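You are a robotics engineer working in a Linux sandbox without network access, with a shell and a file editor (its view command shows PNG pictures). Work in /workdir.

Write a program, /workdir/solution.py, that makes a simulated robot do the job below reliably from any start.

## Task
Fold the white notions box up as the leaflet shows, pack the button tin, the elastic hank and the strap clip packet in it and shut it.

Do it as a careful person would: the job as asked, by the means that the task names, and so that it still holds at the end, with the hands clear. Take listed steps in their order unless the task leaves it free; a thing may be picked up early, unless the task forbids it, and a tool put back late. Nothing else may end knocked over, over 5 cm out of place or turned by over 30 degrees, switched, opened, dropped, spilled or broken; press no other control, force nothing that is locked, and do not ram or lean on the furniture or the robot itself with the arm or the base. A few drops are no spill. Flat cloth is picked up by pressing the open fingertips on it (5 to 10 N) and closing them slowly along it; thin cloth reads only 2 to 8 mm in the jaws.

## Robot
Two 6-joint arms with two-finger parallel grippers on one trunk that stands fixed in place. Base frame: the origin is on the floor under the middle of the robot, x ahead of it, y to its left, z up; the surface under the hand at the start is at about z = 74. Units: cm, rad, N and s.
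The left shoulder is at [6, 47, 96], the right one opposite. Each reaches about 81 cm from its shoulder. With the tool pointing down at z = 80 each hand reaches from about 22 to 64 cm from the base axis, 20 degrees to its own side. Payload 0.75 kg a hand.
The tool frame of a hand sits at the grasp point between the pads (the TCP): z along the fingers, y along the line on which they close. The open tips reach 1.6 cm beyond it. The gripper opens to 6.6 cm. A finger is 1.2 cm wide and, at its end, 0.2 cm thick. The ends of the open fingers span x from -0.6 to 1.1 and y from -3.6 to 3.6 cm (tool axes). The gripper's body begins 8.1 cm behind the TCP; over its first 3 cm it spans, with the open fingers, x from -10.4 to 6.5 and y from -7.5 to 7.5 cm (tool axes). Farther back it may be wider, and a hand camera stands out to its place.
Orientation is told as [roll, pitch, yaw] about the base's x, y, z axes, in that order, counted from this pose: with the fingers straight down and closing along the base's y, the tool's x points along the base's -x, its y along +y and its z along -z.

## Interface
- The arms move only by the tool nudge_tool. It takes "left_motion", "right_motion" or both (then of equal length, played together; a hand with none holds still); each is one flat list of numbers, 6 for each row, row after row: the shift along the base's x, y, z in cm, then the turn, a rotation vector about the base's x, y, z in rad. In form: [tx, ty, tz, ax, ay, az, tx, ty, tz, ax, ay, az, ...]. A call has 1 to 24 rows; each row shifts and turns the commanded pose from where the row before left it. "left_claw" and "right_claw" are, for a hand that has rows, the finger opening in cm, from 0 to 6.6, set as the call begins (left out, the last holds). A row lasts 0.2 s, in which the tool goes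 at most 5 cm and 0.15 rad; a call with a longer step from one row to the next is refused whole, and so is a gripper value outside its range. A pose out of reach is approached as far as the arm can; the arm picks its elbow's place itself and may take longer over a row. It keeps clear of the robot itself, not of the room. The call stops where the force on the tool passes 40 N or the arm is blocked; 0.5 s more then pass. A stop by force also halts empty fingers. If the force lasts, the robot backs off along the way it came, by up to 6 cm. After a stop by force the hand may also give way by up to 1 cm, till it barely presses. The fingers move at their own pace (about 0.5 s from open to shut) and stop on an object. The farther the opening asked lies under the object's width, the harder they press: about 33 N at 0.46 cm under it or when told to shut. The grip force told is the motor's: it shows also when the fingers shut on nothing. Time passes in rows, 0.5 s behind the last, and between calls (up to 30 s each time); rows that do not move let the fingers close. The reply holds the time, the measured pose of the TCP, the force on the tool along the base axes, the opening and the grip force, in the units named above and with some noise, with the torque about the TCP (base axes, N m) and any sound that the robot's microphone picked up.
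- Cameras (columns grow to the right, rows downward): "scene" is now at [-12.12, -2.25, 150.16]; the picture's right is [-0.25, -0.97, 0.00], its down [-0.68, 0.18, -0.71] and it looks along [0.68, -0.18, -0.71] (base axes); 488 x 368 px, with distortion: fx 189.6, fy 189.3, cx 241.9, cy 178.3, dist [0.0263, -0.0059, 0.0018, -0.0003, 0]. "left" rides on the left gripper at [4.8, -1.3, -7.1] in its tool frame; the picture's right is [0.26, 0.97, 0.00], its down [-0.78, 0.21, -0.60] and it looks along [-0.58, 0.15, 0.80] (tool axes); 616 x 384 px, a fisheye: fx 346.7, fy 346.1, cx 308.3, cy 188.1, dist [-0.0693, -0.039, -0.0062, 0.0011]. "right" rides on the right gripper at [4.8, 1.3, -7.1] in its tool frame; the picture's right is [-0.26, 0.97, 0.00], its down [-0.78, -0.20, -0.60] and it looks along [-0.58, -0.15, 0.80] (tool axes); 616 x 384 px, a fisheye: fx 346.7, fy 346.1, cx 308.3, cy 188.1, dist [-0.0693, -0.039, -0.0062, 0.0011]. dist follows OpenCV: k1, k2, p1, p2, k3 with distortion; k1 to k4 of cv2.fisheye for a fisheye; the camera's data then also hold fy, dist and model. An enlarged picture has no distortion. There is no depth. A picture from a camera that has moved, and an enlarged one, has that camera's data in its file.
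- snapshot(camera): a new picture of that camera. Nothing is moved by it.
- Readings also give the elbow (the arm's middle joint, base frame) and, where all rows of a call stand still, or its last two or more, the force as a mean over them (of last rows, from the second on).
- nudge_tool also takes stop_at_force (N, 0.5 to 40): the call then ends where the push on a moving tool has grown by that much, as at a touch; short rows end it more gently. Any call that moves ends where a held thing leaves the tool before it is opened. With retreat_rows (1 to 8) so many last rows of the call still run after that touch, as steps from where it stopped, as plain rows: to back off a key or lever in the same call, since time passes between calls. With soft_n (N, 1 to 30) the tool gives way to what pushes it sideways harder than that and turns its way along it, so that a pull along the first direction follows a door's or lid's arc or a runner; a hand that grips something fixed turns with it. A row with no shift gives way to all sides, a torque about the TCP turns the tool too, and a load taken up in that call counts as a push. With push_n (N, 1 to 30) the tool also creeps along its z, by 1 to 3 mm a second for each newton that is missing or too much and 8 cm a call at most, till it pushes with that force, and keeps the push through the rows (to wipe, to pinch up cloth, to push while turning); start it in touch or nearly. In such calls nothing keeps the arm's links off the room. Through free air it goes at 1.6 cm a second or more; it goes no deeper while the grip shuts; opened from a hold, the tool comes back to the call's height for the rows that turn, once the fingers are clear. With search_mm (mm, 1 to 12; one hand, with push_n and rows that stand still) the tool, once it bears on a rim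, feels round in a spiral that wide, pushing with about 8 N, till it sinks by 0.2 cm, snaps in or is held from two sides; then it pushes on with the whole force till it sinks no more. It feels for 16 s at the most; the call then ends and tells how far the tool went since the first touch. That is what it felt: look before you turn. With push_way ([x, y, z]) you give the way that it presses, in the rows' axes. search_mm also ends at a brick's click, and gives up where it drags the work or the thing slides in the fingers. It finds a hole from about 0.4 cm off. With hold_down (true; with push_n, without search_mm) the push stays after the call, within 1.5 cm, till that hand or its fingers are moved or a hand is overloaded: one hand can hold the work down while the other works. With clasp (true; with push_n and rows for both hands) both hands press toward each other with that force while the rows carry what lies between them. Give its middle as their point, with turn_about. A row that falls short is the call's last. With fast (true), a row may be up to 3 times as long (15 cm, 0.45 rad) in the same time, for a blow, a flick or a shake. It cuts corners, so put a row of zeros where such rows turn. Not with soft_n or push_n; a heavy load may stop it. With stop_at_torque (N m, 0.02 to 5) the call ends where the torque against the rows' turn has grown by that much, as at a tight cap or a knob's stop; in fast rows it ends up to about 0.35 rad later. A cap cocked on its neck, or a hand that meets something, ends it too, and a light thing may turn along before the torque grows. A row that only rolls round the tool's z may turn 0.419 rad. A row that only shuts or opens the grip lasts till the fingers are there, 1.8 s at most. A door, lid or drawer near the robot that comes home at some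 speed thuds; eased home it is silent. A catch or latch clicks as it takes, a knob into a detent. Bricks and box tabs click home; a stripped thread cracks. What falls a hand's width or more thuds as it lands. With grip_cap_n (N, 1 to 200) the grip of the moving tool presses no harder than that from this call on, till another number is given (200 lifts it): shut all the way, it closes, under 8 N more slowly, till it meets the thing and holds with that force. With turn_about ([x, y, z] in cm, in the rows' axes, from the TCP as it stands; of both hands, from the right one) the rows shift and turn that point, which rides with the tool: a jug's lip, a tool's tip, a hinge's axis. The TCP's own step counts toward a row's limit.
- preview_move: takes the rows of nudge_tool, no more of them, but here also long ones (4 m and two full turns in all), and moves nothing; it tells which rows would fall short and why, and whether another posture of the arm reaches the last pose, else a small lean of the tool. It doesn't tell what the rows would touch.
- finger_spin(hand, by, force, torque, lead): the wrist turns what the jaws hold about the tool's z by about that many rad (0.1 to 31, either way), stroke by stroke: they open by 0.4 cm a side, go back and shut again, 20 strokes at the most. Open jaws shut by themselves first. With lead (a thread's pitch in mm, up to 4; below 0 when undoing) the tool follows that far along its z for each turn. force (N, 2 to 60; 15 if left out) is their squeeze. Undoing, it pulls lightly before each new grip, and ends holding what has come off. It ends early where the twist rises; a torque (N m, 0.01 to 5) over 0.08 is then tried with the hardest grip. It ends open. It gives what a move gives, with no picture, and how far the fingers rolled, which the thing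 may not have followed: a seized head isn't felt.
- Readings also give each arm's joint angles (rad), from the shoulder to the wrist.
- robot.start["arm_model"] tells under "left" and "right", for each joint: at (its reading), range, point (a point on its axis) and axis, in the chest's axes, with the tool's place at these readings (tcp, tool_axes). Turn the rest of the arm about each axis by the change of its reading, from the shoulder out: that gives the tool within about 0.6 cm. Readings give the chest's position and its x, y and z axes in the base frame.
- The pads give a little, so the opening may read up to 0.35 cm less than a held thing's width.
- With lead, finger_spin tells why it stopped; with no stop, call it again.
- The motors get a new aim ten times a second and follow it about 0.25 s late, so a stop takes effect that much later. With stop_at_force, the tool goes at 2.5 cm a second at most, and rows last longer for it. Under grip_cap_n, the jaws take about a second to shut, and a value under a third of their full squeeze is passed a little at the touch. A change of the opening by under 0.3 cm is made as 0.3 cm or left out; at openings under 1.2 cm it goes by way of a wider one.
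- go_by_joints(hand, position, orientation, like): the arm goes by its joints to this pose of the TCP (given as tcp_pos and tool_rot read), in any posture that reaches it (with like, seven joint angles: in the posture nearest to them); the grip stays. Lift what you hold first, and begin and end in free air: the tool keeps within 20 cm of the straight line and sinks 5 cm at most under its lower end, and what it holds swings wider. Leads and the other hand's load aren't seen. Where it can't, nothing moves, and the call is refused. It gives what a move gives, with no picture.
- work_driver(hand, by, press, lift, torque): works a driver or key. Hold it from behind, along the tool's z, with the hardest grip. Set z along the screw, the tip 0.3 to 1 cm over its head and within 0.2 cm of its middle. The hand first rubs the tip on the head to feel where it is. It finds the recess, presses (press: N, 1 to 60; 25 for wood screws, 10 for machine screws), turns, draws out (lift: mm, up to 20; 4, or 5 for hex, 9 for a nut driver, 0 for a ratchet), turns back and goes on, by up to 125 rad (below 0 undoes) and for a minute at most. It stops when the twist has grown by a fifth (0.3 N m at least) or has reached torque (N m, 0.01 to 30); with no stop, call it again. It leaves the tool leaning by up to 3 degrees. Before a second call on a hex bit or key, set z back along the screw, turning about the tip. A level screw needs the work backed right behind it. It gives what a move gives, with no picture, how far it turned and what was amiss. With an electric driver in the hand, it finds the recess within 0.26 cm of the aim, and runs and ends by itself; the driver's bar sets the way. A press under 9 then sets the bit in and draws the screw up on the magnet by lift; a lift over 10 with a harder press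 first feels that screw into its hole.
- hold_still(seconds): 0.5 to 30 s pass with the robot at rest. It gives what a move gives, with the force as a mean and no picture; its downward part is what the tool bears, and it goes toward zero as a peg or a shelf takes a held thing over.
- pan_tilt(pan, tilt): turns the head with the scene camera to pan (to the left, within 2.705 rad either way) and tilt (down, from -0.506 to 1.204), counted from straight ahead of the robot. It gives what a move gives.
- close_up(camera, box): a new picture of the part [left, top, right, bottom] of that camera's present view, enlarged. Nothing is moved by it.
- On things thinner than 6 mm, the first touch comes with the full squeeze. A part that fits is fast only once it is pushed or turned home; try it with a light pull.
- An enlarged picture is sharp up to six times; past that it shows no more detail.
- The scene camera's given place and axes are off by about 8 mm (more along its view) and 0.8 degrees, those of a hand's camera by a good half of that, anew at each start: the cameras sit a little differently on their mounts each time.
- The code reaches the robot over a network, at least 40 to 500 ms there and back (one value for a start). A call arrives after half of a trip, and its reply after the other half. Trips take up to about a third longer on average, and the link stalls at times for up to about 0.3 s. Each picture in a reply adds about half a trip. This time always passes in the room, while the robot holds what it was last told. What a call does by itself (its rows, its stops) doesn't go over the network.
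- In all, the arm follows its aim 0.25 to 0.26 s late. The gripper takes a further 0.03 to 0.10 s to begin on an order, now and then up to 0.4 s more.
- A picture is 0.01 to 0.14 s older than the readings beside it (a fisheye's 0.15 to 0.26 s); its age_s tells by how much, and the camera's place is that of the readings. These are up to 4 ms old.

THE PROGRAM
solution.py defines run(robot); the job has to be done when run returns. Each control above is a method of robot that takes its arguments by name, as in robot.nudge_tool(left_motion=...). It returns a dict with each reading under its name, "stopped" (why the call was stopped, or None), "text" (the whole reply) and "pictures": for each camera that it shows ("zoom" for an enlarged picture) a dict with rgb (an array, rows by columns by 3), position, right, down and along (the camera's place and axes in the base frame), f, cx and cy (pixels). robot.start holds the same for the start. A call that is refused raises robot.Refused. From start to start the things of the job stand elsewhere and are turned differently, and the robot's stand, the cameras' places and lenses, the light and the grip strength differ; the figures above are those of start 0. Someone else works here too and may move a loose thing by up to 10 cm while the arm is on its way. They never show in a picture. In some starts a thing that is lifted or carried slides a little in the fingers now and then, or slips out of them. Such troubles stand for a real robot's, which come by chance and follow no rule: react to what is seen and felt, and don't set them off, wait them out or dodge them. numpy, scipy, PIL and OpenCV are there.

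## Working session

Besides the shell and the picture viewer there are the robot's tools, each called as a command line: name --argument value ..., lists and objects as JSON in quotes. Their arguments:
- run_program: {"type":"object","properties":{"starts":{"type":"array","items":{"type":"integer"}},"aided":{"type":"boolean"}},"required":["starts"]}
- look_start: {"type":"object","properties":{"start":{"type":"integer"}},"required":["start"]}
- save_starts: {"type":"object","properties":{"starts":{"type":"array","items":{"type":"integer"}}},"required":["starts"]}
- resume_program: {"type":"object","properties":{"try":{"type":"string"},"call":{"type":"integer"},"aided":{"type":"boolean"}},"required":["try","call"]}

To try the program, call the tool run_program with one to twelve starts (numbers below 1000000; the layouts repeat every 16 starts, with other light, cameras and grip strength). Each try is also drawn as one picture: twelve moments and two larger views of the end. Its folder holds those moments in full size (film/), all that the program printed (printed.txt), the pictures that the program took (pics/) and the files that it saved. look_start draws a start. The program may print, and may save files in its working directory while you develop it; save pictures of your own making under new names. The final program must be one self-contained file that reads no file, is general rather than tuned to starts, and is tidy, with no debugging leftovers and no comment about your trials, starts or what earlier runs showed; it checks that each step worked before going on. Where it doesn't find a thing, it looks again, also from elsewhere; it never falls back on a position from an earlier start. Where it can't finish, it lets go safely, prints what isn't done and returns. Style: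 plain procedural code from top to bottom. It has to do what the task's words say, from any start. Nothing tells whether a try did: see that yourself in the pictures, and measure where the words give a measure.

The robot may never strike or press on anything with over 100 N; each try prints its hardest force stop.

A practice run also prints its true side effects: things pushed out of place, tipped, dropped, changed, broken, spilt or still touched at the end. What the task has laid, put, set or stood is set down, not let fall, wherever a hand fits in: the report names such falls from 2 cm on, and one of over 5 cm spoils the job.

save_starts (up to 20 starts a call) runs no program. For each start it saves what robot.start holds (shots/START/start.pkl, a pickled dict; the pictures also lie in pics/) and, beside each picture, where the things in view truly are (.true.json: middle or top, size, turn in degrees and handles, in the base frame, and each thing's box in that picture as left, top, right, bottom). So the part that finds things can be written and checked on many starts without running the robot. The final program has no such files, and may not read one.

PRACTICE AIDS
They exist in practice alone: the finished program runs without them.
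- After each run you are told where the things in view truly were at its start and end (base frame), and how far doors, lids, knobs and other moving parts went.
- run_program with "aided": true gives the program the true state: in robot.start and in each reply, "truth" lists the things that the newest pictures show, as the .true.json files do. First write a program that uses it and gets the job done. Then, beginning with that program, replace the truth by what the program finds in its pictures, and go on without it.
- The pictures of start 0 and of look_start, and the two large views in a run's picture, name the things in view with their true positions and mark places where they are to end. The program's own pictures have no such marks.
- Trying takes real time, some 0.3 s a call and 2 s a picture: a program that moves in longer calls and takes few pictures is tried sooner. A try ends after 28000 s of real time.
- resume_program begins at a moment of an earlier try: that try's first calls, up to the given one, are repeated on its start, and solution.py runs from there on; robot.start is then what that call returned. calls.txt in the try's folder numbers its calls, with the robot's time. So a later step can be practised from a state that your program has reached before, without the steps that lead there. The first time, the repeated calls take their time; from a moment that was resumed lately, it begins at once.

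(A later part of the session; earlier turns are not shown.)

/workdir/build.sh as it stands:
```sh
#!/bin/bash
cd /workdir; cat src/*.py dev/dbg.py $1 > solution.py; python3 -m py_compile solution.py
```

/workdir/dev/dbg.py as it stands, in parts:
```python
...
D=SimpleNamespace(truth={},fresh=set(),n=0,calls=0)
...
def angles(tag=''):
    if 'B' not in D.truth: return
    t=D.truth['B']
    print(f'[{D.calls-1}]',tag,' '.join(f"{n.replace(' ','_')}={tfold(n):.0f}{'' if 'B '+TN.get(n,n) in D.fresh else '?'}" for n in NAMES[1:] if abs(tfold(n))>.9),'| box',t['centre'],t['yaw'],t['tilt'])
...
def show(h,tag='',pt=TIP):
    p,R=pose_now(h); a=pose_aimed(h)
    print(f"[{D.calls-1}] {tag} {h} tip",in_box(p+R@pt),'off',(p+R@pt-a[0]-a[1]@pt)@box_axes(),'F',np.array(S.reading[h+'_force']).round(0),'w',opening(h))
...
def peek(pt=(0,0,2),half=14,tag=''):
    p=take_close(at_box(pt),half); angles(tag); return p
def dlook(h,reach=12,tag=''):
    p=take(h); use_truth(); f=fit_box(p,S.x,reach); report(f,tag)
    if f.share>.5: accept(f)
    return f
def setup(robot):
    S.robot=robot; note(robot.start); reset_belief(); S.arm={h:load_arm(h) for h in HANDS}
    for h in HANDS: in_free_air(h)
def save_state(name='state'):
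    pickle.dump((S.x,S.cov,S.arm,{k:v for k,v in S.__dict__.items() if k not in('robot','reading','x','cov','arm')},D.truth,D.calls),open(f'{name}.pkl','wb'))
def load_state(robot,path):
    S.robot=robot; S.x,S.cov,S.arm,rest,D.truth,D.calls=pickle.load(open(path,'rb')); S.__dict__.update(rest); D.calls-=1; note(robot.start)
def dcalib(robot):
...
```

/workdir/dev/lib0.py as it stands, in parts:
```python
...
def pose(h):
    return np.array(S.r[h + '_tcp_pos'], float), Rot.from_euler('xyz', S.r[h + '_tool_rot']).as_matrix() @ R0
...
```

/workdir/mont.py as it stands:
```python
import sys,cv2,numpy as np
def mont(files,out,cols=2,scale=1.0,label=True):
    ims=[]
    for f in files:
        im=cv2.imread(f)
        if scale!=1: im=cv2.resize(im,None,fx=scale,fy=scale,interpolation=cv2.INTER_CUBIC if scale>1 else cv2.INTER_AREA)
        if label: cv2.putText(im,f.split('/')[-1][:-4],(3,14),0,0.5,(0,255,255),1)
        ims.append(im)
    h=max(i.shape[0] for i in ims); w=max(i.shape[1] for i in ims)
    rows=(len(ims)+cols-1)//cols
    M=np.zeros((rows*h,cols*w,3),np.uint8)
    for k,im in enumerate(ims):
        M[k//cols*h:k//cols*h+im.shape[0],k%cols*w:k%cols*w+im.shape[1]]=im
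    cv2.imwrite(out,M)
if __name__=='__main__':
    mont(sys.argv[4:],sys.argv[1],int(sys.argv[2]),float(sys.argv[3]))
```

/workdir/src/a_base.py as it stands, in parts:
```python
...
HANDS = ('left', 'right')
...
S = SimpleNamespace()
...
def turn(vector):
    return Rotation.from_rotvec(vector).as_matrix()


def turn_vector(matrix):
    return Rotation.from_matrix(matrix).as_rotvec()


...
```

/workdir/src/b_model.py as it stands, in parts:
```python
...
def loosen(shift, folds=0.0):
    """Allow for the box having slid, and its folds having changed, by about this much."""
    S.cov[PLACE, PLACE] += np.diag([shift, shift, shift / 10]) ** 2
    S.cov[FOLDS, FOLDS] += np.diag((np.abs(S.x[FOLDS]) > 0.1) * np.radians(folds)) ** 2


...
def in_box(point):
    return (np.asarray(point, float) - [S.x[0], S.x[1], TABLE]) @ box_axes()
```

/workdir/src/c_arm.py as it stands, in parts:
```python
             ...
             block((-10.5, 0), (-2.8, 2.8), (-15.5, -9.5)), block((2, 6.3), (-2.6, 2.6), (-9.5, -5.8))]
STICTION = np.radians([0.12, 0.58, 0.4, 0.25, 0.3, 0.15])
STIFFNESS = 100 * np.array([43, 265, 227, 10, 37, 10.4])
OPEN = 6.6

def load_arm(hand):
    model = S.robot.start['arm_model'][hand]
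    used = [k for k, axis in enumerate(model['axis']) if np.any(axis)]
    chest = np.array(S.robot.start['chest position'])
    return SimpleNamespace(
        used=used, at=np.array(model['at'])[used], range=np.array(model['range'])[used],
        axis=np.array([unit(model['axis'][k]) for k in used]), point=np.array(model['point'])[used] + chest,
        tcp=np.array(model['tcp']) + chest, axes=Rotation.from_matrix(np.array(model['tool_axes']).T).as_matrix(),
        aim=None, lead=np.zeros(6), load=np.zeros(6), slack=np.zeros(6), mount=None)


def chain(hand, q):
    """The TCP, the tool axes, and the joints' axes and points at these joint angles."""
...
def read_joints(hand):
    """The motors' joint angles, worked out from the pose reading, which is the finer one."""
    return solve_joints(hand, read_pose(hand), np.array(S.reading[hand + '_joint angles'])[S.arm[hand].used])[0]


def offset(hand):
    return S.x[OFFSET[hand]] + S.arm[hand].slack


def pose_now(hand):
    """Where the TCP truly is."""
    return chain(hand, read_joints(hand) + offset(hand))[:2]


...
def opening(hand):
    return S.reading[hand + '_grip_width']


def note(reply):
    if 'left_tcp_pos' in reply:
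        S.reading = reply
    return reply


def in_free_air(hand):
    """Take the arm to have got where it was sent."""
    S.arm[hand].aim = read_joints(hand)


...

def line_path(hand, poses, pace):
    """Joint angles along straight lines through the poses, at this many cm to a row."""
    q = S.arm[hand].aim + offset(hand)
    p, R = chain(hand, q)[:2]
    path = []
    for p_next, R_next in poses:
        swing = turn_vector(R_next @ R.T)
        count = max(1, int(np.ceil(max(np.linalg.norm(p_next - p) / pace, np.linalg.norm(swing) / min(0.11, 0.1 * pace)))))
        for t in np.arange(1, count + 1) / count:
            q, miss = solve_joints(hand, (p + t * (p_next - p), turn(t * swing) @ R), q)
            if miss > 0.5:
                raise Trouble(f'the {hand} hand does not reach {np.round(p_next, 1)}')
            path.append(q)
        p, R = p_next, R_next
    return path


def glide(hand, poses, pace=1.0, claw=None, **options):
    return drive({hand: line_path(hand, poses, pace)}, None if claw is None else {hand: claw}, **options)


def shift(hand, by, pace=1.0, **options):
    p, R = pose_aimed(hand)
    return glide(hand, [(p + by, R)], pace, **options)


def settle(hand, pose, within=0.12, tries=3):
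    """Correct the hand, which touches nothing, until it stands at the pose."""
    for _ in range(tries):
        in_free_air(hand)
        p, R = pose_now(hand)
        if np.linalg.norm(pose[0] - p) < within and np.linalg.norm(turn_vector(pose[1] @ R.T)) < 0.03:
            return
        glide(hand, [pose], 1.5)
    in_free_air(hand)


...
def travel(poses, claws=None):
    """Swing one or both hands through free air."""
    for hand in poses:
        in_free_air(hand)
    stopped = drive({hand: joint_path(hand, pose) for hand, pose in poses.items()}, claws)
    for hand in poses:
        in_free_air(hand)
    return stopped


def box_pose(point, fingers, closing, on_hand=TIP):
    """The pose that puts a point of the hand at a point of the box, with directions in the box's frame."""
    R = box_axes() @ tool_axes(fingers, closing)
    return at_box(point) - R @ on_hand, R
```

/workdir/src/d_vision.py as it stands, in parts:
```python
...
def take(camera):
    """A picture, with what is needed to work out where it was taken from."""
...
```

```bash
cd /workdir; python3 - <<'E'
s=open('src/c_arm.py').read()
s=s.replace("STICTION = np.radians([0.12, 0.58, 0.4, 0.25, 0.3, 0.15])\n","")
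s=s.replace("STIFFNESS = 100 * np.array([43, 265, 227, 10, 37, 10.4])\n","")
s=s.replace("aim=None, lead=np.zeros(6), load=np.zeros(6), slack","aim=None, lead=np.zeros(6), sent=None, moves=0, slack")
a=s.index("def in_free_air"); b=s.index("def line_path")
s=s[:a]+'''def give(hand, q):
    """How far the joints sag under the arm's weight, and how far friction lets them lag."""
    p, R, axes, points = chain(hand, q)
    elbow, grip = (np.cross(axes, centre - points)[:, 2] / 100 for centre in (points[2], p - 10 * R[:, 2]))
    sag = -np.array([0, 1.98, 0.99, 5.88, 3.07, 0]) * grip - [0, 1.32 * elbow[1], 0, 0, 0, 0]
    return np.radians(sag), np.radians([0.04, 0.13 + 1.4 * abs(grip[1]), 0.42, 0.2, 0.18, 0.22])


def command_for(hand, q):
    """The pose to ask for, so that the motors come to rest at these angles."""
    return chain(hand, q + S.arm[hand].lead - give(hand, q)[0])[:2]


def start_from_here(hand):
    """Take the arm's aim to be where it stands."""
    arm = S.arm[hand]
    arm.aim, arm.lead, arm.moves = read_joints(hand), np.zeros(6), 0
    arm.sent = command_for(hand, arm.aim)


def in_free_air(hand):
    """After a move on which the hand touched nothing, learn what the arm was truly told."""
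    arm = S.arm[hand]
    q = read_joints(hand)
    gain = 1.0 if arm.moves == 0 else 0.5
    p, R = command_for(hand, q)
    arm.sent = arm.sent[0] + gain * (p - arm.sent[0]), turn(gain * turn_vector(R @ arm.sent[1].T)) @ arm.sent[1]
    arm.aim, arm.moves = q, arm.moves + 1


def drive(paths, claws=None, **options):
    """Play paths of true joint angles, one set to a row, leading each joint by its sag and friction.

    Returns why the motion was stopped, or None.
    """
    count = max(len(path) for path in paths.values())
    for first in range(0, count, 24):
        call = dict(options)
        for hand, path in paths.items():
            arm, rows = S.arm[hand], []
            for k in range(first, min(first + 24, count)):
                aim = path[min(k, len(path) - 1)] - offset(hand)
                lag = give(hand, aim)[1]
                arm.lead, arm.aim = np.clip(arm.lead + 8 * (aim - arm.aim), -lag, lag), aim
                p, R = command_for(hand, aim)
                step, swing = p - arm.sent[0], turn_vector(R @ arm.sent[1].T)
                over = max(1.0, np.linalg.norm(step) / 4.9, np.linalg.norm(swing) / 0.148)
                arm.sent = arm.sent[0] + step / over, turn(swing / over) @ arm.sent[1]
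                rows += [*step / over, *swing / over]
            call[hand + '_motion'] = [float(v) for v in rows]
            if claws and hand in claws:
                call[hand + '_claw'] = float(claws[hand])
        stopped = note(S.robot.nudge_tool(**call))['stopped']
        if stopped:
            for hand in HANDS:
                start_from_here(hand)
            return stopped
    return None


'''+s[b:]
s=s.replace('''    for _ in range(tries):
        in_free_air(hand)
        p, R = pose_now(hand)
        if np.linalg.norm(pose[0] - p) < within and np.linalg.norm(turn_vector(pose[1] @ R.T)) < 0.03:
            return
        glide(hand, [pose], 1.5)
    in_free_air(hand)
''','''    for _ in range(tries):
        p, R = pose_now(hand)
        if np.linalg.norm(pose[0] - p) < within and np.linalg.norm(turn_vector(pose[1] @ R.T)) < 0.02:
            return
        glide(hand, [pose], 1.5)
        in_free_air(hand)
''').replace("within=0.12, tries=3","within=0.17, tries=3")
s=s.replace('''    for hand in poses:
        in_free_air(hand)
    stopped = drive''','''    stopped = drive''')
open('src/c_arm.py','w').write(s)
s=open('dev/dbg.py').read()
s=s.replace("    for h in HANDS: in_free_air(h)\n","    for h in HANDS: start_from_here(h)\n")
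open('dev/dbg.py','w').write(s)
E
cat > dev/e5.py <<'E'
def run(robot):
    dcalib(robot); save_state(); print('calls',D.calls)
    for h in HANDS: show(h)
E
./build.sh dev/e5.py
```

```text
(no output)
```

run_program --starts '[10]' --aided true

```text
start 10: the program ran to its end; ended at 31 s after 18 calls; force stops 0; side effects: none; picture: runs/015_start10/film.png
truly, at the start (base frame, cm): white notions box middle [40.4, 8.5, 74.1], turned 180.0 degrees; button tin middle [33.7, 36.0, 75.0], turned -88.0 degrees; white notions box inside top [40.4, 8.3, 74.3], turned 180.0 degrees; elastic hank middle [44.0, 38.2, 74.9], turned -96.0 degrees; strap clip packet middle [42.7, -33.1, 75.0], turned -77.0 degrees; white notions box inner wall middle [40.4, 24.2, 74.1], turned to 0.0 degrees (shut 90.0, open 0.0); white notions box wall top middle [40.4, 21.8, 74.1], turned to -0.0 degrees (shut 90.0, open 0.0); white notions box front wall middle [40.4, 19.3, 74.1], turned to -0.0 degrees (shut 90.0, open 0.0); white notions box right front ear middle [30.1, 19.5, 74.1], turned to -0.0 degrees (shut 90.0, open 0.0); white notions box left front ear middle [50.7, 19.5, 74.1], turned to -0.0 degrees (shut 90.0, open 0.0); white notions box right back ear middle [30.1, -2.3, 74.1], turned to 0.0 degrees (shut 90.0, open 0.0); white notions box right side middle [30.1, 8.5, 74.1], turned to 0.0 degrees (shut 90.0, open 0.0); white notions box right lid wing middle [31.0, -12.9, 74.1], turned to 0.0 degrees (shut 90.0, open 0.0); white notions box back wall middle [40.4, -2.4, 74.1], turned to -0.0 degrees (shut 90.0, open 0.0); white notions box lid middle [40.4, -12.7, 74.1], turned to 0.0 degrees (shut 90.0, open 0.0); white notions box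 left side middle [50.7, 8.4, 74.1], turned to 0.0 degrees (shut 90.0, open 0.0)
truly, at the end (base frame, cm): white notions box middle [40.4, 8.5, 74.1], turned 180.0 degrees; button tin middle [33.7, 36.0, 75.0], turned -88.0 degrees; white notions box inside top [40.4, 8.3, 74.3], turned 180.0 degrees; elastic hank middle [44.0, 38.2, 74.9], turned -96.0 degrees; strap clip packet middle [42.7, -33.1, 75.0], turned -77.0 degrees; white notions box right lid wing middle [31.0, -12.9, 74.1], turned to 0.0 degrees (shut 90.0, open 0.0); white notions box lid middle [40.4, -12.7, 74.1], turned to 0.0 degrees (shut 90.0, open 0.0); white notions box inner wall middle [40.4, 24.2, 74.1], turned to 0.0 degrees (shut 90.0, open 0.0); white notions box wall top middle [40.4, 21.8, 74.1], turned to -0.0 degrees (shut 90.0, open 0.0); white notions box lid flap middle [40.4, -22.5, 74.1], turned to 0.0 degrees (shut 90.0, open 0.0); white notions box right front ear middle [30.1, 19.5, 74.1], turned to -0.0 degrees (shut 90.0, open 0.0); white notions box right back ear middle [30.1, -2.3, 74.1], turned to 0.0 degrees (shut 90.0, open 0.0); white notions box back wall middle [40.4, -2.4, 74.1], turned to -0.0 degrees (shut 90.0, open 0.0); white notions box front wall middle [40.4, 19.3, 74.1], turned to -0.0 degrees (shut 90.0, open 0.0); white notions box left lid wing middle [49.7, -13.0, 74.1], turned to 0.0 degrees (shut 90.0, open 0.0); white notions box left back ear middle [50.7, -2.3, 74.1], turned to 0.0 degrees (shut 90.0, open 0.0)
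truly, parts that move: white notions box inner wall turns from 90 (shut) to 0 (open) degrees: 0 at the start, 0 to 0 on the way, 0 at the end; white notions box wall top turns from 90 (shut) to 0 (open) degrees: -0 at the start, -0 to -0 on the way, -0 at the end; white notions box front wall turns from 90 (shut) to 0 (open) degrees: -0 at the start, -0 to -0 on the way, -0 at the end; white notions box right front ear turns from 90 (shut) to 0 (open) degrees: -0 at the start, -0 to -0 on the way, -0 at the end; white notions box left front ear turns from 90 (shut) to 0 (open) degrees: -0 at the start, -0 to -0 on the way, -0 at the end; white notions box right back ear turns from 90 (shut) to 0 (open) degrees: 0 at the start, 0 to 0 on the way, 0 at the end; white notions box right side turns from 90 (shut) to 0 (open) degrees: 0 at the start, 0 to 0 on the way, 0 at the end; white notions box right lid wing turns from 90 (shut) to 0 (open) degrees: 0 at the start, 0 to 0 on the way, 0 at the end
[4] fit  scene share 1.00 n 591 sur 2.2 place [38.29  8.11] -0.1 
[ 5.18 -1.11 -7.24]
[6] fit  left share 1.00 n 300 sur 3.2 place [39.64  7.79] -0.7 
[8] fit  left share 1.00 n 236 sur 3.0 place [40.12  8.2 ] -1.1 
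[10] fit  left share 1.00 n 238 sur 1.5 place [40.06  8.11] -1.1 
left [ 3.52  0.29  0.23 -7.09 -2.78  0.68]
[ 4.6   1.49 -7.48]
[13] fit  right share 0.98 n 243 sur 1.6 place [40.55  8.58] -0.4 
[15] fit  right share 0.99 n 238 sur 0.9 place [40.53  8.53] -0.4 
[17] fit  right share 1.00 n 272 sur 1.2 place [40.6   8.53] -0.2 
right [-0.53 -0.05 -0.01  1.59 -0.69  3.57]
calls 19
[18]  left tip [-5.97 22.28 17.99] off [-0.15  0.14 -0.01] F [ 4. -2. -2.] w 6.6
[18]  right tip [ -6.11 -22.1   18.02] off [ 0. -0. -0.] F [ 7. 10. -1.] w 6.6
```

```bash
cd /workdir; cat > dev/e9.py <<'E'
def run(robot):
    load_state(robot,'/workdir/runs/015_start10/state.pkl')
    h='right'
    def P(x,z,phi,w,y=-2):
        t=np.radians(phi); return box_pose([x,y,z],[-np.sin(t),0,-np.cos(t)],[-np.cos(t),0,np.sin(t)],np.array([.3,-w/2,1.6]))
    def sh(tag):
        w=opening(h); p,R=pose_now(h)
        print(f'[{D.calls-1}]',tag,'in',in_box(p+R@[.3,-w/2,1.6]),'out',in_box(p+R@[.3,w/2,1.6]),'w',w,'grip',S.reading[h+'_grasp_force'],'F',np.array(S.reading[h+'_force']).round(0))
    travel({h:P(-6.2,3,-2.5,6.6)},{h:6.6})
    loosen(.2); dlook(h)
    glide(h,[P(-6.2,1.2,-2.5,6.6)]); in_free_air(h); settle(h,P(-6.2,1.2,-2.5,6.6)); sh('hover')
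    for z in (.3,0,-.3):
        glide(h,[P(-6.2,z,-2.5,6.6)]); sh(z)
    glide(h,[P(-6.5,-.3,-2.5,5.8)],.1,5.8,grip_cap_n=15); sh('closed'); peek((-10,-3,1),12); take(h)
    for phi,w,x in ((5,5.5,-6.85),(14,5.2,-7.1),(29,4.9,-7.2)):
        glide(h,[P(x,-.3,phi,w)],.5,w); sh((phi,w)); peek((-10,-3,1),12); take(h)
    glide(h,[P(-7.2,-.3,29,6.6)],.5,6.6); sh('open'); peek((-10,-3,1),12); take(h)
    note(robot.hold_still(seconds=10)); peek((-10,-3,1),12)
E
./build.sh dev/e9.py
```

```text
(no output)
```

resume_program --try "015_start10" --call 18 --aided true

```text
start 10: the program crashed; ended at 31 s after 0 calls; force stops 0; side effects: none; picture: runs/016_start10/film.png
truly, at the start (base frame, cm): white notions box middle [40.4, 8.5, 74.1], turned 180.0 degrees; button tin middle [33.7, 36.0, 75.0], turned -88.0 degrees; white notions box inside top [40.4, 8.3, 74.3], turned 180.0 degrees; elastic hank middle [44.0, 38.2, 74.9], turned -96.0 degrees; strap clip packet middle [42.7, -33.1, 75.0], turned -77.0 degrees; white notions box inner wall middle [40.4, 24.2, 74.1], turned to 0.0 degrees (shut 90.0, open 0.0); white notions box wall top middle [40.4, 21.8, 74.1], turned to -0.0 degrees (shut 90.0, open 0.0); white notions box front wall middle [40.4, 19.3, 74.1], turned to -0.0 degrees (shut 90.0, open 0.0); white notions box right front ear middle [30.1, 19.5, 74.1], turned to -0.0 degrees (shut 90.0, open 0.0); white notions box left front ear middle [50.7, 19.5, 74.1], turned to -0.0 degrees (shut 90.0, open 0.0); white notions box right back ear middle [30.1, -2.3, 74.1], turned to 0.0 degrees (shut 90.0, open 0.0); white notions box right side middle [30.1, 8.5, 74.1], turned to 0.0 degrees (shut 90.0, open 0.0); white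 notions box right lid wing middle [31.0, -12.9, 74.1], turned to 0.0 degrees (shut 90.0, open 0.0); white notions box back wall middle [40.4, -2.4, 74.1], turned to -0.0 degrees (shut 90.0, open 0.0); white notions box lid middle [40.4, -12.7, 74.1], turned to 0.0 degrees (shut 90.0, open 0.0); white notions box left side middle [50.7, 8.4, 74.1], turned to 0.0 degrees (shut 90.0, open 0.0)
truly, at the end (base frame, cm): white notions box middle [40.4, 8.5, 74.1], turned 180.0 degrees; button tin middle [33.7, 36.0, 75.0], turned -88.0 degrees; white notions box inside top [40.4, 8.3, 74.3], turned 180.0 degrees; elastic hank middle [44.0, 38.2, 74.9], turned -96.0 degrees; strap clip packet middle [42.7, -33.1, 75.0], turned -77.0 degrees; white notions box right lid wing middle [31.0, -12.9, 74.1], turned to 0.0 degrees (shut 90.0, open 0.0); white notions box lid middle [40.4, -12.7, 74.1], turned to 0.0 degrees (shut 90.0, open 0.0); white notions box inner wall middle [40.4, 24.2, 74.1], turned to 0.0 degrees (shut 90.0, open 0.0); white notions box wall top middle [40.4, 21.8, 74.1], turned to -0.0 degrees (shut 90.0, open 0.0); white notions box lid flap middle [40.4, -22.5, 74.1], turned to 0.0 degrees (shut 90.0, open 0.0); white notions box right front ear middle [30.1, 19.5, 74.1], turned to -0.0 degrees (shut 90.0, open 0.0); white notions box right back ear middle [30.1, -2.3, 74.1], turned to 0.0 degrees (shut 90.0, open 0.0); white notions box back wall middle [40.4, -2.4, 74.1], turned to -0.0 degrees (shut 90.0, open 0.0); white notions box front wall middle [40.4, 19.3, 74.1], turned to -0.0 degrees (shut 90.0, open 0.0); white notions box left lid wing middle [49.7, -13.0, 74.1], turned to 0.0 degrees (shut 90.0, open 0.0); white notions box left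 back ear middle [50.7, -2.3, 74.1], turned to 0.0 degrees (shut 90.0, open 0.0)
truly, parts that move: white notions box inner wall turns from 90 (shut) to 0 (open) degrees: 0 at the start, 0 to 0 on the way, 0 at the end; white notions box wall top turns from 90 (shut) to 0 (open) degrees: -0 at the start, -0 to -0 on the way, -0 at the end; white notions box front wall turns from 90 (shut) to 0 (open) degrees: -0 at the start, -0 to -0 on the way, -0 at the end; white notions box right front ear turns from 90 (shut) to 0 (open) degrees: -0 at the start, -0 to -0 on the way, -0 at the end; white notions box left front ear turns from 90 (shut) to 0 (open) degrees: -0 at the start, -0 to -0 on the way, -0 at the end; white notions box right back ear turns from 90 (shut) to 0 (open) degrees: 0 at the start, 0 to 0 on the way, 0 at the end; white notions box right side turns from 90 (shut) to 0 (open) degrees: 0 at the start, 0 to 0 on the way, 0 at the end; white notions box right lid wing turns from 90 (shut) to 0 (open) degrees: 0 at the start, 0 to 0 on the way, 0 at the end
Traceback (most recent call last):
  File "solution.py", line 754, in run
    travel({h:P(-6.2,3,-2.5,6.6)},{h:6.6})
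    ~~~~~~^^^^^^^^^^^^^^^^^^^^^^^^^^^^^^^^
  File "solution.py", line 420, in travel
    stopped = drive({hand: joint_path(hand, pose) for hand, pose in poses.items()}, claws)
                           ~~~~~~~~~~^^^^^^^^^^^^
  File "solution.py", line 409, in joint_path
    raise Trouble(f'the {hand} hand does not reach {np.round(pose[0], 1)}')
<run_path>.Trouble: the right hand does not reach [31.   6.9 78.5]
```

```bash
cd /workdir; sed -i "s/h='right'/h='left'/" dev/e9.py; python3 - <<'E'
s=open('/workdir/dev/e9.py').read()
s=s.replace("[-np.cos(t),0,np.sin(t)],np.array([.3,-w/2,1.6]))","[np.cos(t),0,-np.sin(t)],np.array([.3,w/2,1.6]))").replace("y=-2","y=0")
s=s.replace("'in',in_box(p+R@[.3,-w/2,1.6]),'out',in_box(p+R@[.3,w/2,1.6])","'in',in_box(p+R@[.3,w/2,1.6]),'out',in_box(p+R@[.3,-w/2,1.6])")
open('/workdir/dev/e9.py','w').write(s)
E
./build.sh dev/e9.py
```

```text
(no output)
```

resume_program --try "015_start10" --call 18 --aided true

```text
start 10: the program ran to its end; ended at 58 s after 24 calls; force stops 0; side effects: notions box is still touched; picture: runs/017_start10/film.png
truly, at the start (base frame, cm): white notions box middle [40.4, 8.5, 74.1], turned 180.0 degrees; button tin middle [33.7, 36.0, 75.0], turned -88.0 degrees; white notions box inside top [40.4, 8.3, 74.3], turned 180.0 degrees; elastic hank middle [44.0, 38.2, 74.9], turned -96.0 degrees; strap clip packet middle [42.7, -33.1, 75.0], turned -77.0 degrees; white notions box inner wall middle [40.4, 24.2, 74.1], turned to 0.0 degrees (shut 90.0, open 0.0); white notions box wall top middle [40.4, 21.8, 74.1], turned to -0.0 degrees (shut 90.0, open 0.0); white notions box front wall middle [40.4, 19.3, 74.1], turned to -0.0 degrees (shut 90.0, open 0.0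); white notions box right front ear middle [30.1, 19.5, 74.1], turned to -0.0 degrees (shut 90.0, open 0.0); white notions box left front ear middle [50.7, 19.5, 74.1], turned to -0.0 degrees (shut 90.0, open 0.0); white notions box right back ear middle [30.1, -2.3, 74.1], turned to 0.0 degrees (shut 90.0, open 0.0); white notions box right side middle [30.1, 8.5, 74.1], turned to 0.0 degrees (shut 90.0, open 0.0); white notions box right lid wing middle [31.0, -12.9, 74.1], turned to 0.0 degrees (shut 90.0, open 0.0); white notions box back wall middle [40.4, -2.4, 74.1], turned to -0.0 degrees (shut 90.0, open 0.0); white notions box lid middle [40.4, -12.7, 74.1], turned to 0.0 degrees (shut 90.0, open 0.0); white notions box left side middle [50.7, 8.4, 74.1], turned to 0.0 degrees (shut 90.0, open 0.0)
truly, at the end (base frame, cm): white notions box middle [40.2, 8.3, 74.1], turned -180.0 degrees; button tin middle [33.7, 36.0, 75.0], turned -88.0 degrees; white notions box inside top [40.2, 8.1, 74.3], turned -180.0 degrees; elastic hank middle [44.0, 38.2, 74.9], turned -96.0 degrees; strap clip packet middle [42.7, -33.1, 75.0], turned -77.0 degrees; white notions box right side middle [29.9, 8.2, 74.2], turned to 0.4 degrees (shut 90.0, open 0.0); white notions box right back ear middle [30.0, -2.5, 74.2], turned to 0.2 degrees (shut 90.0, open 0.0); white notions box right front ear middle [29.9, 19.3, 74.2], turned to 0.0 degrees (shut 90.0, open 0.0); white notions box back wall middle [40.3, -2.5, 74.2], turned to 0.0 degrees (shut 90.0, open 0.0); white notions box front wall middle [40.2, 19.1, 74.2], turned to 0.1 degrees (shut 90.0, open 0.0); white notions box wall top middle [40.1, 21.6, 74.2], turned to -0.0 degrees (shut 90.0, open 0.0); white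 notions box inner wall middle [40.1, 24.1, 74.2], turned to -0.0 degrees (shut 90.0, open 0.0); white notions box left side middle [50.5, 8.4, 74.2], turned to 0.2 degrees (shut 90.0, open 0.0); white notions box right lid wing middle [31.0, -13.2, 74.2], turned to 0.1 degrees (shut 90.0, open 0.0); white notions box lid middle [40.4, -12.8, 74.2], turned to -0.0 degrees (shut 90.0, open 0.0); white notions box left back ear middle [50.6, -2.4, 74.2], turned to 0.1 degrees (shut 90.0, open 0.0)
truly, parts that move: white notions box inner wall turns from 90 (shut) to 0 (open) degrees: 0 at the start, 0 to 0 on the way, -0 at the end; white notions box wall top turns from 90 (shut) to 0 (open) degrees: -0 at the start, -0 to -0 on the way, -0 at the end; white notions box front wall turns from 90 (shut) to 0 (open) degrees: -0 at the start, -0 to 0.1 on the way, 0.1 at the end; white notions box right front ear turns from 90 (shut) to 0 (open) degrees: -0 at the start, -0 to -0 on the way, 0 at the end; white notions box left front ear turns from 90 (shut) to 0 (open) degrees: -0 at the start, -0 to -0 on the way, -0 at the end; white notions box right back ear turns from 90 (shut) to 0 (open) degrees: 0 at the start, 0 to 0.2 on the way, 0.2 at the end; white notions box right side turns from 90 (shut) to 0 (open) degrees: 0 at the start, 0 to 10.5 on the way, 0.4 at the end; white notions box right lid wing turns from 90 (shut) to 0 (open) degrees: 0 at the start, 0 to 0.1 on the way, 0.1 at the end
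[20] fit  left share 0.99 n 176 sur 2.2 place [40.48  8.33] -0.4 
[22] hover in [-6.15 -0.01  1.11] out [-12.74   0.02   0.8 ] w 6.6 grip 0.0 F [  7. -10.  -5.]
[23] 0.3 in [-6.33 -0.03  0.39] out [-12.9  -0.1   0.1] w 6.58 grip 0.1 F [ 0. -0.  8.]
[24] 0 in [-6.31 -0.04  0.39] out [-12.87  -0.14   0.09] w 6.57 grip 0.1 F [-4.  5. 13.]
[25] -0.3 in [-6.31 -0.05  0.38] out [-12.85  -0.15   0.08] w 6.54 grip 0.1 F [-8. 11. 17.]
[26] closed in [-6.32 -0.2   0.36] out [-12.17  -0.27   0.09] w 5.85 grip 1.7 F [-8. 12. 15.]
[27]   | box [40.4, 8.3, 74.1] 180.0 0
[29] (5, 5.5) in [-6.3  -0.17  0.38] out [-12.07  -0.25   0.85] w 5.79 grip 7.8 F [-7. 10. 12.]
[30]  near_side=10 | box [40.4, 8.3, 74.1] 180.0 0
[32] (14, 5.2) in [-6.52 -0.2   0.4 ] out [-11.62  -0.23   1.63] w 5.25 grip 0.0 F [-6. 10. 11.]
[33]   | box [40.4, 8.3, 74.1] 180.0 0
[35] (29, 4.9) in [-6.61 -0.16  0.41] out [-10.94  -0.17   2.74] w 4.91 grip 0.0 F [-4.  7.  9.]
[36]   | box [40.4, 8.3, 74.1] -180.0 0
[38] open in [-6.59 -0.21  0.44] out [-12.38  -0.26   3.58] w 6.59 grip 0.1 F [12. -9.  1.]
[39]   | box [40.4, 8.2, 74.1] -180.0 0
[42]   | box [40.2, 8.3, 74.1] -180.0 0
```

```bash
cd /workdir; R=runs/017_start10; ls $R/pics; python3 mont.py tmp/m.png 2 1 $(ls $R/pics/*left.png | sed -n 2,5p)
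```

```text
027_left.json
027_left.png
035_zoom.json
035_zoom.png
036_left.json
036_left.png
038_zoom.json
038_zoom.png
039_left.json
039_left.png
041_zoom.json
041_zoom.png
042_left.json
042_left.png
045_zoom.json
045_zoom.png
046_left.json
046_left.png
048_zoom.json
048_zoom.png
049_left.json
049_left.png
052_zoom.json
052_zoom.png
```

View /workdir/tmp/m.png

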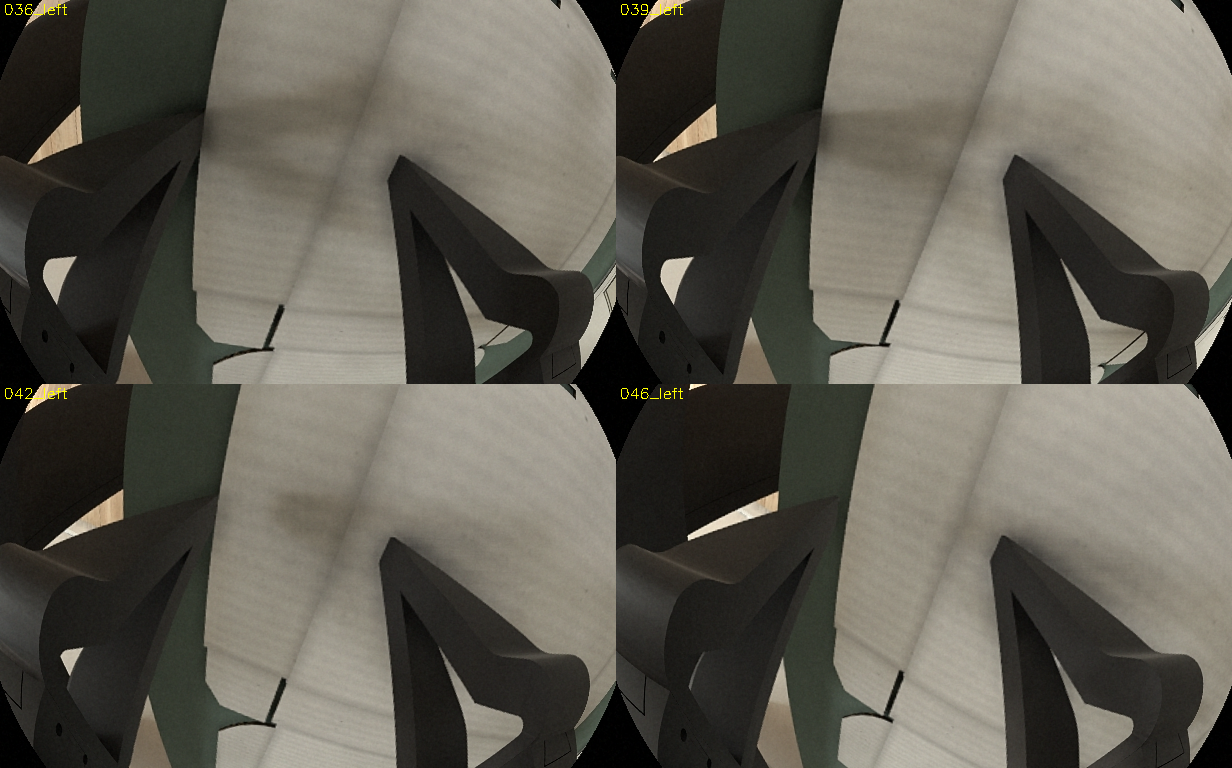

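```bash
cd /workdir; cat > dev/e9.py <<'E'
def run(robot):
    load_state(robot,'/workdir/runs/015_start10/state.pkl')
    h='left'
    def P(x,z,phi,w,y=0):
        t=np.radians(phi); return box_pose([x,y,z],[-np.sin(t),0,-np.cos(t)],[np.cos(t),0,-np.sin(t)],np.array([.3,w/2,1.6]))
    def sh(tag):
        w=opening(h); p,R=pose_now(h)
        print(f'[{D.calls-1}]',tag,'in',in_box(p+R@[.3,w/2,1.6]),'out',in_box(p+R@[.3,-w/2,1.6]),'w',w,'grip',S.reading[h+'_grasp_force'],'F',np.array(S.reading[h+'_force']).round(0))
    for cap,step in ((5,3),(8,3),(8,10),(11,3)):
        print('---',cap,step)
        travel({h:P(-6.2,2,-2.5,6.6)},{h:6.6})
        loosen(.3); dlook(h)
        glide(h,[P(-6.1,1.2,-2.5,6.6)]); in_free_air(h); settle(h,P(-6.1,1.2,-2.5,6.6))
        glide(h,[P(-6.1,-.6,-2.5,6.6)]); sh('down')
        glide(h,[P(-6.15,-.6,-2.5,5.9)],.1,0,grip_cap_n=cap); sh('closed')
        for phi in np.arange(0,45,step):
            glide(h,[P(-6.15,-.6,phi,opening(h))],.5); sh(phi)
            if opening(h)<3: break
        else:
            peek((-10,-3,1),12); glide(h,[P(-6.15,-.6,phi,6.6)],.5,6.6); peek((-10,-3,1),12); break
        peek((-10,-3,1),12)
        shift(h,[0,0,3],claw=6.6,grip_cap_n=200)
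E
./build.sh dev/e9.py
```

```text
(no output)
```

resume_program --try "015_start10" --call 18 --aided true

```text
start 10: the program ran to its end; ended at 84 s after 50 calls; force stops 0; side effects: none; picture: runs/018_start10/film.png
truly, at the start (base frame, cm): white notions box middle [40.4, 8.5, 74.1], turned 180.0 degrees; button tin middle [33.7, 36.0, 75.0], turned -88.0 degrees; white notions box inside top [40.4, 8.3, 74.3], turned 180.0 degrees; elastic hank middle [44.0, 38.2, 74.9], turned -96.0 degrees; strap clip packet middle [42.7, -33.1, 75.0], turned -77.0 degrees; white notions box inner wall middle [40.4, 24.2, 74.1], turned to 0.0 degrees (shut 90.0, open 0.0); white notions box wall top middle [40.4, 21.8, 74.1], turned to -0.0 degrees (shut 90.0, open 0.0); white notions box front wall middle [40.4, 19.3, 74.1], turned to -0.0 degrees (shut 90.0, open 0.0); white notions box right front ear middle [30.1, 19.5, 74.1], turned to -0.0 degrees (shut 90.0, open 0.0); white notions box left front ear middle [50.7, 19.5, 74.1], turned to -0.0 degrees (shut 90.0, open 0.0); white notions box right back ear middle [30.1, -2.3, 74.1], turned to 0.0 degrees (shut 90.0, open 0.0); white notions box right side middle [30.1, 8.5, 74.1], turned to 0.0 degrees (shut 90.0, open 0.0); white notions box right lid wing middle [31.0, -12.9, 74.1], turned to 0.0 degrees (shut 90.0, open 0.0); white notions box back wall middle [40.4, -2.4, 74.1], turned to -0.0 degrees (shut 90.0, open 0.0); white notions box lid middle [40.4, -12.7, 74.1], turned to 0.0 degrees (shut 90.0, open 0.0); white notions box left side middle [50.7, 8.4, 74.1], turned to 0.0 degrees (shut 90.0, open 0.0)
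truly, at the end (base frame, cm): white notions box middle [44.5, 6.1, 74.2], turned -179.0 degrees; button tin middle [33.7, 36.0, 75.0], turned -88.0 degrees; white notions box inside top [44.5, 5.9, 74.3], turned -179.0 degrees; elastic hank middle [44.0, 38.2, 74.9], turned -96.0 degrees; strap clip packet middle [42.7, -33.1, 75.0], turned -77.0 degrees; white notions box right side middle [34.2, 5.9, 74.2], turned to 0.1 degrees (shut 90.0, open 0.0); white notions box right front ear middle [33.9, 16.9, 74.2], turned to 0.1 degrees (shut 90.0, open 0.0); white notions box right back ear middle [34.5, -4.9, 74.2], turned to 0.5 degrees (shut 90.0, open 0.0); white notions box front wall middle [44.2, 16.9, 74.2], turned to 0.1 degrees (shut 90.0, open 0.0); white notions box wall top middle [44.2, 19.4, 74.2], turned to 0.0 degrees (shut 90.0, open 0.0); white notions box back wall middle [44.8, -4.7, 74.2], turned to -0.0 degrees (shut 90.0, open 0.0); white notions box inner wall middle [44.1, 21.9, 74.2], turned to -0.0 degrees (shut 90.0, open 0.0); white notions box right lid wing middle [35.7, -15.5, 74.2], turned to 0.2 degrees (shut 90.0, open 0.0); white notions box left side middle [54.8, 6.4, 74.2], turned to 0.2 degrees (shut 90.0, open 0.0); white notions box lid middle [45.0, -15.0, 74.1], turned to 0.0 degrees (shut 90.0, open 0.0); white notions box left front ear middle [54.5, 17.4, 74.2], turned to 0.4 degrees (shut 90.0, open 0.0)
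truly, parts that move: white notions box inner wall turns from 90 (shut) to 0 (open) degrees: 0 at the start, 0 to 0 on the way, -0 at the end; white notions box wall top turns from 90 (shut) to 0 (open) degrees: -0 at the start, -0 to -0 on the way, 0 at the end; white notions box front wall turns from 90 (shut) to 0 (open) degrees: -0 at the start, -0 to 0.2 on the way, 0.1 at the end; white notions box right front ear turns from 90 (shut) to 0 (open) degrees: -0 at the start, -0 to 0.1 on the way, 0.1 at the end; white notions box left front ear turns from 90 (shut) to 0 (open) degrees: -0 at the start, -0 to 0.4 on the way, 0.4 at the end; white notions box right back ear turns from 90 (shut) to 0 (open) degrees: 0 at the start, 0 to 0.5 on the way, 0.5 at the end; white notions box right side turns from 90 (shut) to 0 (open) degrees: 0 at the start, 0 to 11 on the way, 0.1 at the end; white notions box right lid wing turns from 90 (shut) to 0 (open) degrees: 0 at the start, 0 to 0.2 on the way, 0.2 at the end
 [-12.59  -0.24   0.06] w 6.33 grip 3.8 F [-12.  14.  22.]
[27] 0 in [-6.1  -0.47  0.37] out [-12.1   -0.46   0.28] w 6.0 grip 2.5 F [-7.  9. 17.]
[28] 3 in [-6.09 -0.51  0.37] out [-12.04  -0.5    0.63] w 5.96 grip 5.7 F [-8.  9. 17.]
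[29] 6 in [-6.05 -0.49  0.36] out [-11.98  -0.48   0.89] w 5.95 grip 5.5 F [-8. 11. 17.]
[30] 9 in [-6.49 -0.44  0.39] out [-10.03  -0.43   0.9 ] w 3.58 grip 1.1 F [-3.  6.  9.]
[31] 12 in [-6.91 -0.43  0.36] out [-8.18 -0.43  0.61] w 1.3 grip 0.1 F [-6.  7. 12.]
[32]   | box [39.7, 8.4, 74.1] -179.0 0
--- 8 3
[35] fit  left share 0.91 n 124 sur 3.2 place [41.34  8.26] -0.6 
[37] down in [-6.08 -0.13  0.16] out [-12.67  -0.1   -0.15] w 6.6 grip 0.6 F [-6.  8. 18.]
[38] closed in [-6.45 -0.34  0.12] out [-12.18  -0.3   -0.14] w 5.74 grip 5.3 F [-9. 12. 15.]
[39] 0 in [-6.35 -0.45  0.11] out [-12.03  -0.44   0.07] w 5.68 grip 7.5 F [-6.  8. 11.]
[40] 3 in [-6.32 -0.5   0.12] out [-11.98  -0.49   0.39] w 5.67 grip 7.5 F [-8. 10. 10.]
[41] 6 in [-6.33 -0.49  0.13] out [-11.94  -0.48   0.68] w 5.64 grip 7.0 F [-8.  8. 10.]
[42] 9 in [-6.43 -0.49  0.14] out [-11.4   -0.47   0.88] w 5.02 grip 0.0 F [-6.  7.  8.]
[43] 12 in [-6.89 -0.36  0.17] out [-10.08  -0.35   0.81] w 3.25 grip 0.0 F [-6.  5.  5.]
[44] 15 in [-7.2  -0.33  0.13] out [-8.6  -0.33  0.5 ] w 1.45 grip 0.1 F [-10.   9.   8.]
[45]   | box [40.9, 7.7, 74.1] -179.0 0
--- 8 10
[48] fit  left share 0.14 n 20 sur 2.5 place [41.72  8.26] -1.0 
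[52] down in [-6.05 -0.04  0.16] out [-12.64  -0.04  -0.16] w 6.6 grip 0.0 F [-1.  2. 19.]
[53] closed in [-6.67 -0.36  0.11] out [-12.06  -0.26  -0.14] w 5.4 grip 0.0 F [-7.  7. 10.]
[54] 0 in [-6.65 -0.4   0.11] out [-11.11  -0.38   0.07] w 4.46 grip 6.9 F [-7.  8. 13.]
[55] 10 in [-6.83 -0.41  0.15] out [-9.63 -0.39  0.62] w 2.84 grip 0.1 F [-1.  1.  6.]
[56]   | box [42.5, 7.0, 74.1] -179.0 0
--- 11 3
[59] fit  left share 0.01 n 1 sur 0.2 place [41.34  8.31] -0.8 
[61] down in [-6.23 -0.06  0.13] out [-12.82   0.    -0.14] w 6.6 grip 0.9 F [-11.  15.  17.]
[62] closed in [-6.61 -0.24  0.11] out [-10.48  -0.25  -0.09] w 3.88 grip 0.8 F [-3.  6.  9.]
[63] 0 in [-6.32 -0.54  0.14] out [-9.97 -0.53  0.13] w 3.65 grip 10.7 F [-8.  8. 11.]
[64] 3 in [-6.32 -0.53  0.17] out [-9.97 -0.53  0.33] w 3.65 grip 10.9 F [-8.  8. 10.]
[65] 6 in [-6.33 -0.55  0.18] out [-9.95 -0.55  0.52] w 3.64 grip 10.8 F [-10.   9.  11.]
[66] 9 in [-6.91 -0.36  0.15] out [-8.5  -0.36  0.39] w 1.61 grip 0.5 F [-5.  6.  6.]
[67]   | box [43.3, 6.5, 74.1] -179.0 0
```

```bash
cd /workdir; cut -c1-150 $(ls -d runs/*|tail -1)/printed.txt | head -70
```

```text
--- 5 3
[20] fit  left share 0.98 n 155 sur 1.8 place [40.46  8.26] -0.6 
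[25] down in [-6.02 -0.3   0.39] out [-12.61  -0.23   0.07] w 6.6 grip 0.2 F [-5.  7. 21.]
[26] closed in [-6.27 -0.36  0.36] out [-12.59  -0.24   0.06] w 6.33 grip 3.8 F [-12.  14.  22.]
[27] 0 in [-6.1  -0.47  0.37] out [-12.1   -0.46   0.28] w 6.0 grip 2.5 F [-7.  9. 17.]
[28] 3 in [-6.09 -0.51  0.37] out [-12.04  -0.5    0.63] w 5.96 grip 5.7 F [-8.  9. 17.]
[29] 6 in [-6.05 -0.49  0.36] out [-11.98  -0.48   0.89] w 5.95 grip 5.5 F [-8. 11. 17.]
[30] 9 in [-6.49 -0.44  0.39] out [-10.03  -0.43   0.9 ] w 3.58 grip 1.1 F [-3.  6.  9.]
[31] 12 in [-6.91 -0.43  0.36] out [-8.18 -0.43  0.61] w 1.3 grip 0.1 F [-6.  7. 12.]
[32]   | box [39.7, 8.4, 74.1] -179.0 0
--- 8 3
[35] fit  left share 0.91 n 124 sur 3.2 place [41.34  8.26] -0.6 
[37] down in [-6.08 -0.13  0.16] out [-12.67  -0.1   -0.15] w 6.6 grip 0.6 F [-6.  8. 18.]
[38] closed in [-6.45 -0.34  0.12] out [-12.18  -0.3   -0.14] w 5.74 grip 5.3 F [-9. 12. 15.]
[39] 0 in [-6.35 -0.45  0.11] out [-12.03  -0.44   0.07] w 5.68 grip 7.5 F [-6.  8. 11.]
[40] 3 in [-6.32 -0.5   0.12] out [-11.98  -0.49   0.39] w 5.67 grip 7.5 F [-8. 10. 10.]
[41] 6 in [-6.33 -0.49  0.13] out [-11.94  -0.48   0.68] w 5.64 grip 7.0 F [-8.  8. 10.]
[42] 9 in [-6.43 -0.49  0.14] out [-11.4   -0.47   0.88] w 5.02 grip 0.0 F [-6.  7.  8.]
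[43] 12 in [-6.89 -0.36  0.17] out [-10.08  -0.35   0.81] w 3.25 grip 0.0 F [-6.  5.  5.]
[44] 15 in [-7.2  -0.33  0.13] out [-8.6  -0.33  0.5 ] w 1.45 grip 0.1 F [-10.   9.   8.]
[45]   | box [40.9, 7.7, 74.1] -179.0 0
--- 8 10
[48] fit  left share 0.14 n 20 sur 2.5 place [41.72  8.26] -1.0 
[52] down in [-6.05 -0.04  0.16] out [-12.64  -0.04  -0.16] w 6.6 grip 0.0 F [-1.  2. 19.]
[53] closed in [-6.67 -0.36  0.11] out [-12.06  -0.26  -0.14] w 5.4 grip 0.0 F [-7.  7. 10.]
[54] 0 in [-6.65 -0.4   0.11] out [-11.11  -0.38   0.07] w 4.46 grip 6.9 F [-7.  8. 13.]
[55] 10 in [-6.83 -0.41  0.15] out [-9.63 -0.39  0.62] w 2.84 grip 0.1 F [-1.  1.  6.]
[56]   | box [42.5, 7.0, 74.1] -179.0 0
--- 11 3
[59] fit  left share 0.01 n 1 sur 0.2 place [41.34  8.31] -0.8 
[61] down in [-6.23 -0.06  0.13] out [-12.82   0.    -0.14] w 6.6 grip 0.9 F [-11.  15.  17.]
[62] closed in [-6.61 -0.24  0.11] out [-10.48  -0.25  -0.09] w 3.88 grip 0.8 F [-3.  6.  9.]
[63] 0 in [-6.32 -0.54  0.14] out [-9.97 -0.53  0.13] w 3.65 grip 10.7 F [-8.  8. 11.]
[64] 3 in [-6.32 -0.53  0.17] out [-9.97 -0.53  0.33] w 3.65 grip 10.9 F [-8.  8. 10.]
[65] 6 in [-6.33 -0.55  0.18] out [-9.95 -0.55  0.52] w 3.64 grip 10.8 F [-10.   9.  11.]
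[66] 9 in [-6.91 -0.36  0.15] out [-8.5  -0.36  0.39] w 1.61 grip 0.5 F [-5.  6.  6.]
[67]   | box [43.3, 6.5, 74.1] -179.0 0
```

```bash
cd /workdir; cat > dev/e9.py <<'E'
def run(robot):
    load_state(robot,'/workdir/runs/015_start10/state.pkl')
    h='left'
    def P(x,z,phi,w,y=0):
        t=np.radians(phi); return box_pose([x,y,z],[-np.sin(t),0,-np.cos(t)],[np.cos(t),0,-np.sin(t)],np.array([.3,w/2,1.6]))
    def sh(tag):
        w=opening(h); p,R=pose_now(h)
        print(f'[{D.calls-1}]',tag,'in',in_box(p+R@[.3,w/2,1.6]),'out',in_box(p+R@[.3,-w/2,1.6]),'w',w,'grip',S.reading[h+'_grasp_force'],'F',np.array(S.reading[h+'_force']).round(0),np.array(S.reading[h+'_moment']))
    for cap,step in ((14,2),(22,4)):
        print('---',cap,step)
        travel({h:P(-6.2,3,-2.5,6.6)},{h:6.6})
        loosen(2); dlook(h,40)
        glide(h,[P(-6.1,1.2,-2.5,6.6)]); in_free_air(h); settle(h,P(-6.1,1.2,-2.5,6.6))
        glide(h,[P(-6.1,-.6,-2.5,6.6)]); sh('down')
        glide(h,[P(-6.15,-1.2,-2.0,5.9)],.1,0,grip_cap_n=cap); sh('closed')
        for phi in np.arange(0,45,step):
            glide(h,[P(-6.15,-1.2,phi,opening(h))],.5); sh(phi)
            if opening(h)<4: break
        else:
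            peek((-10,-3,1),12); glide(h,[P(-6.15,-.6,phi,6.6)],.5,6.6); peek((-10,-3,1),12); break
        peek((-10,-3,1),12)
        shift(h,[0,0,4],grip_cap_n=200)
E
./build.sh dev/e9.py
```

```text
(no output)
```

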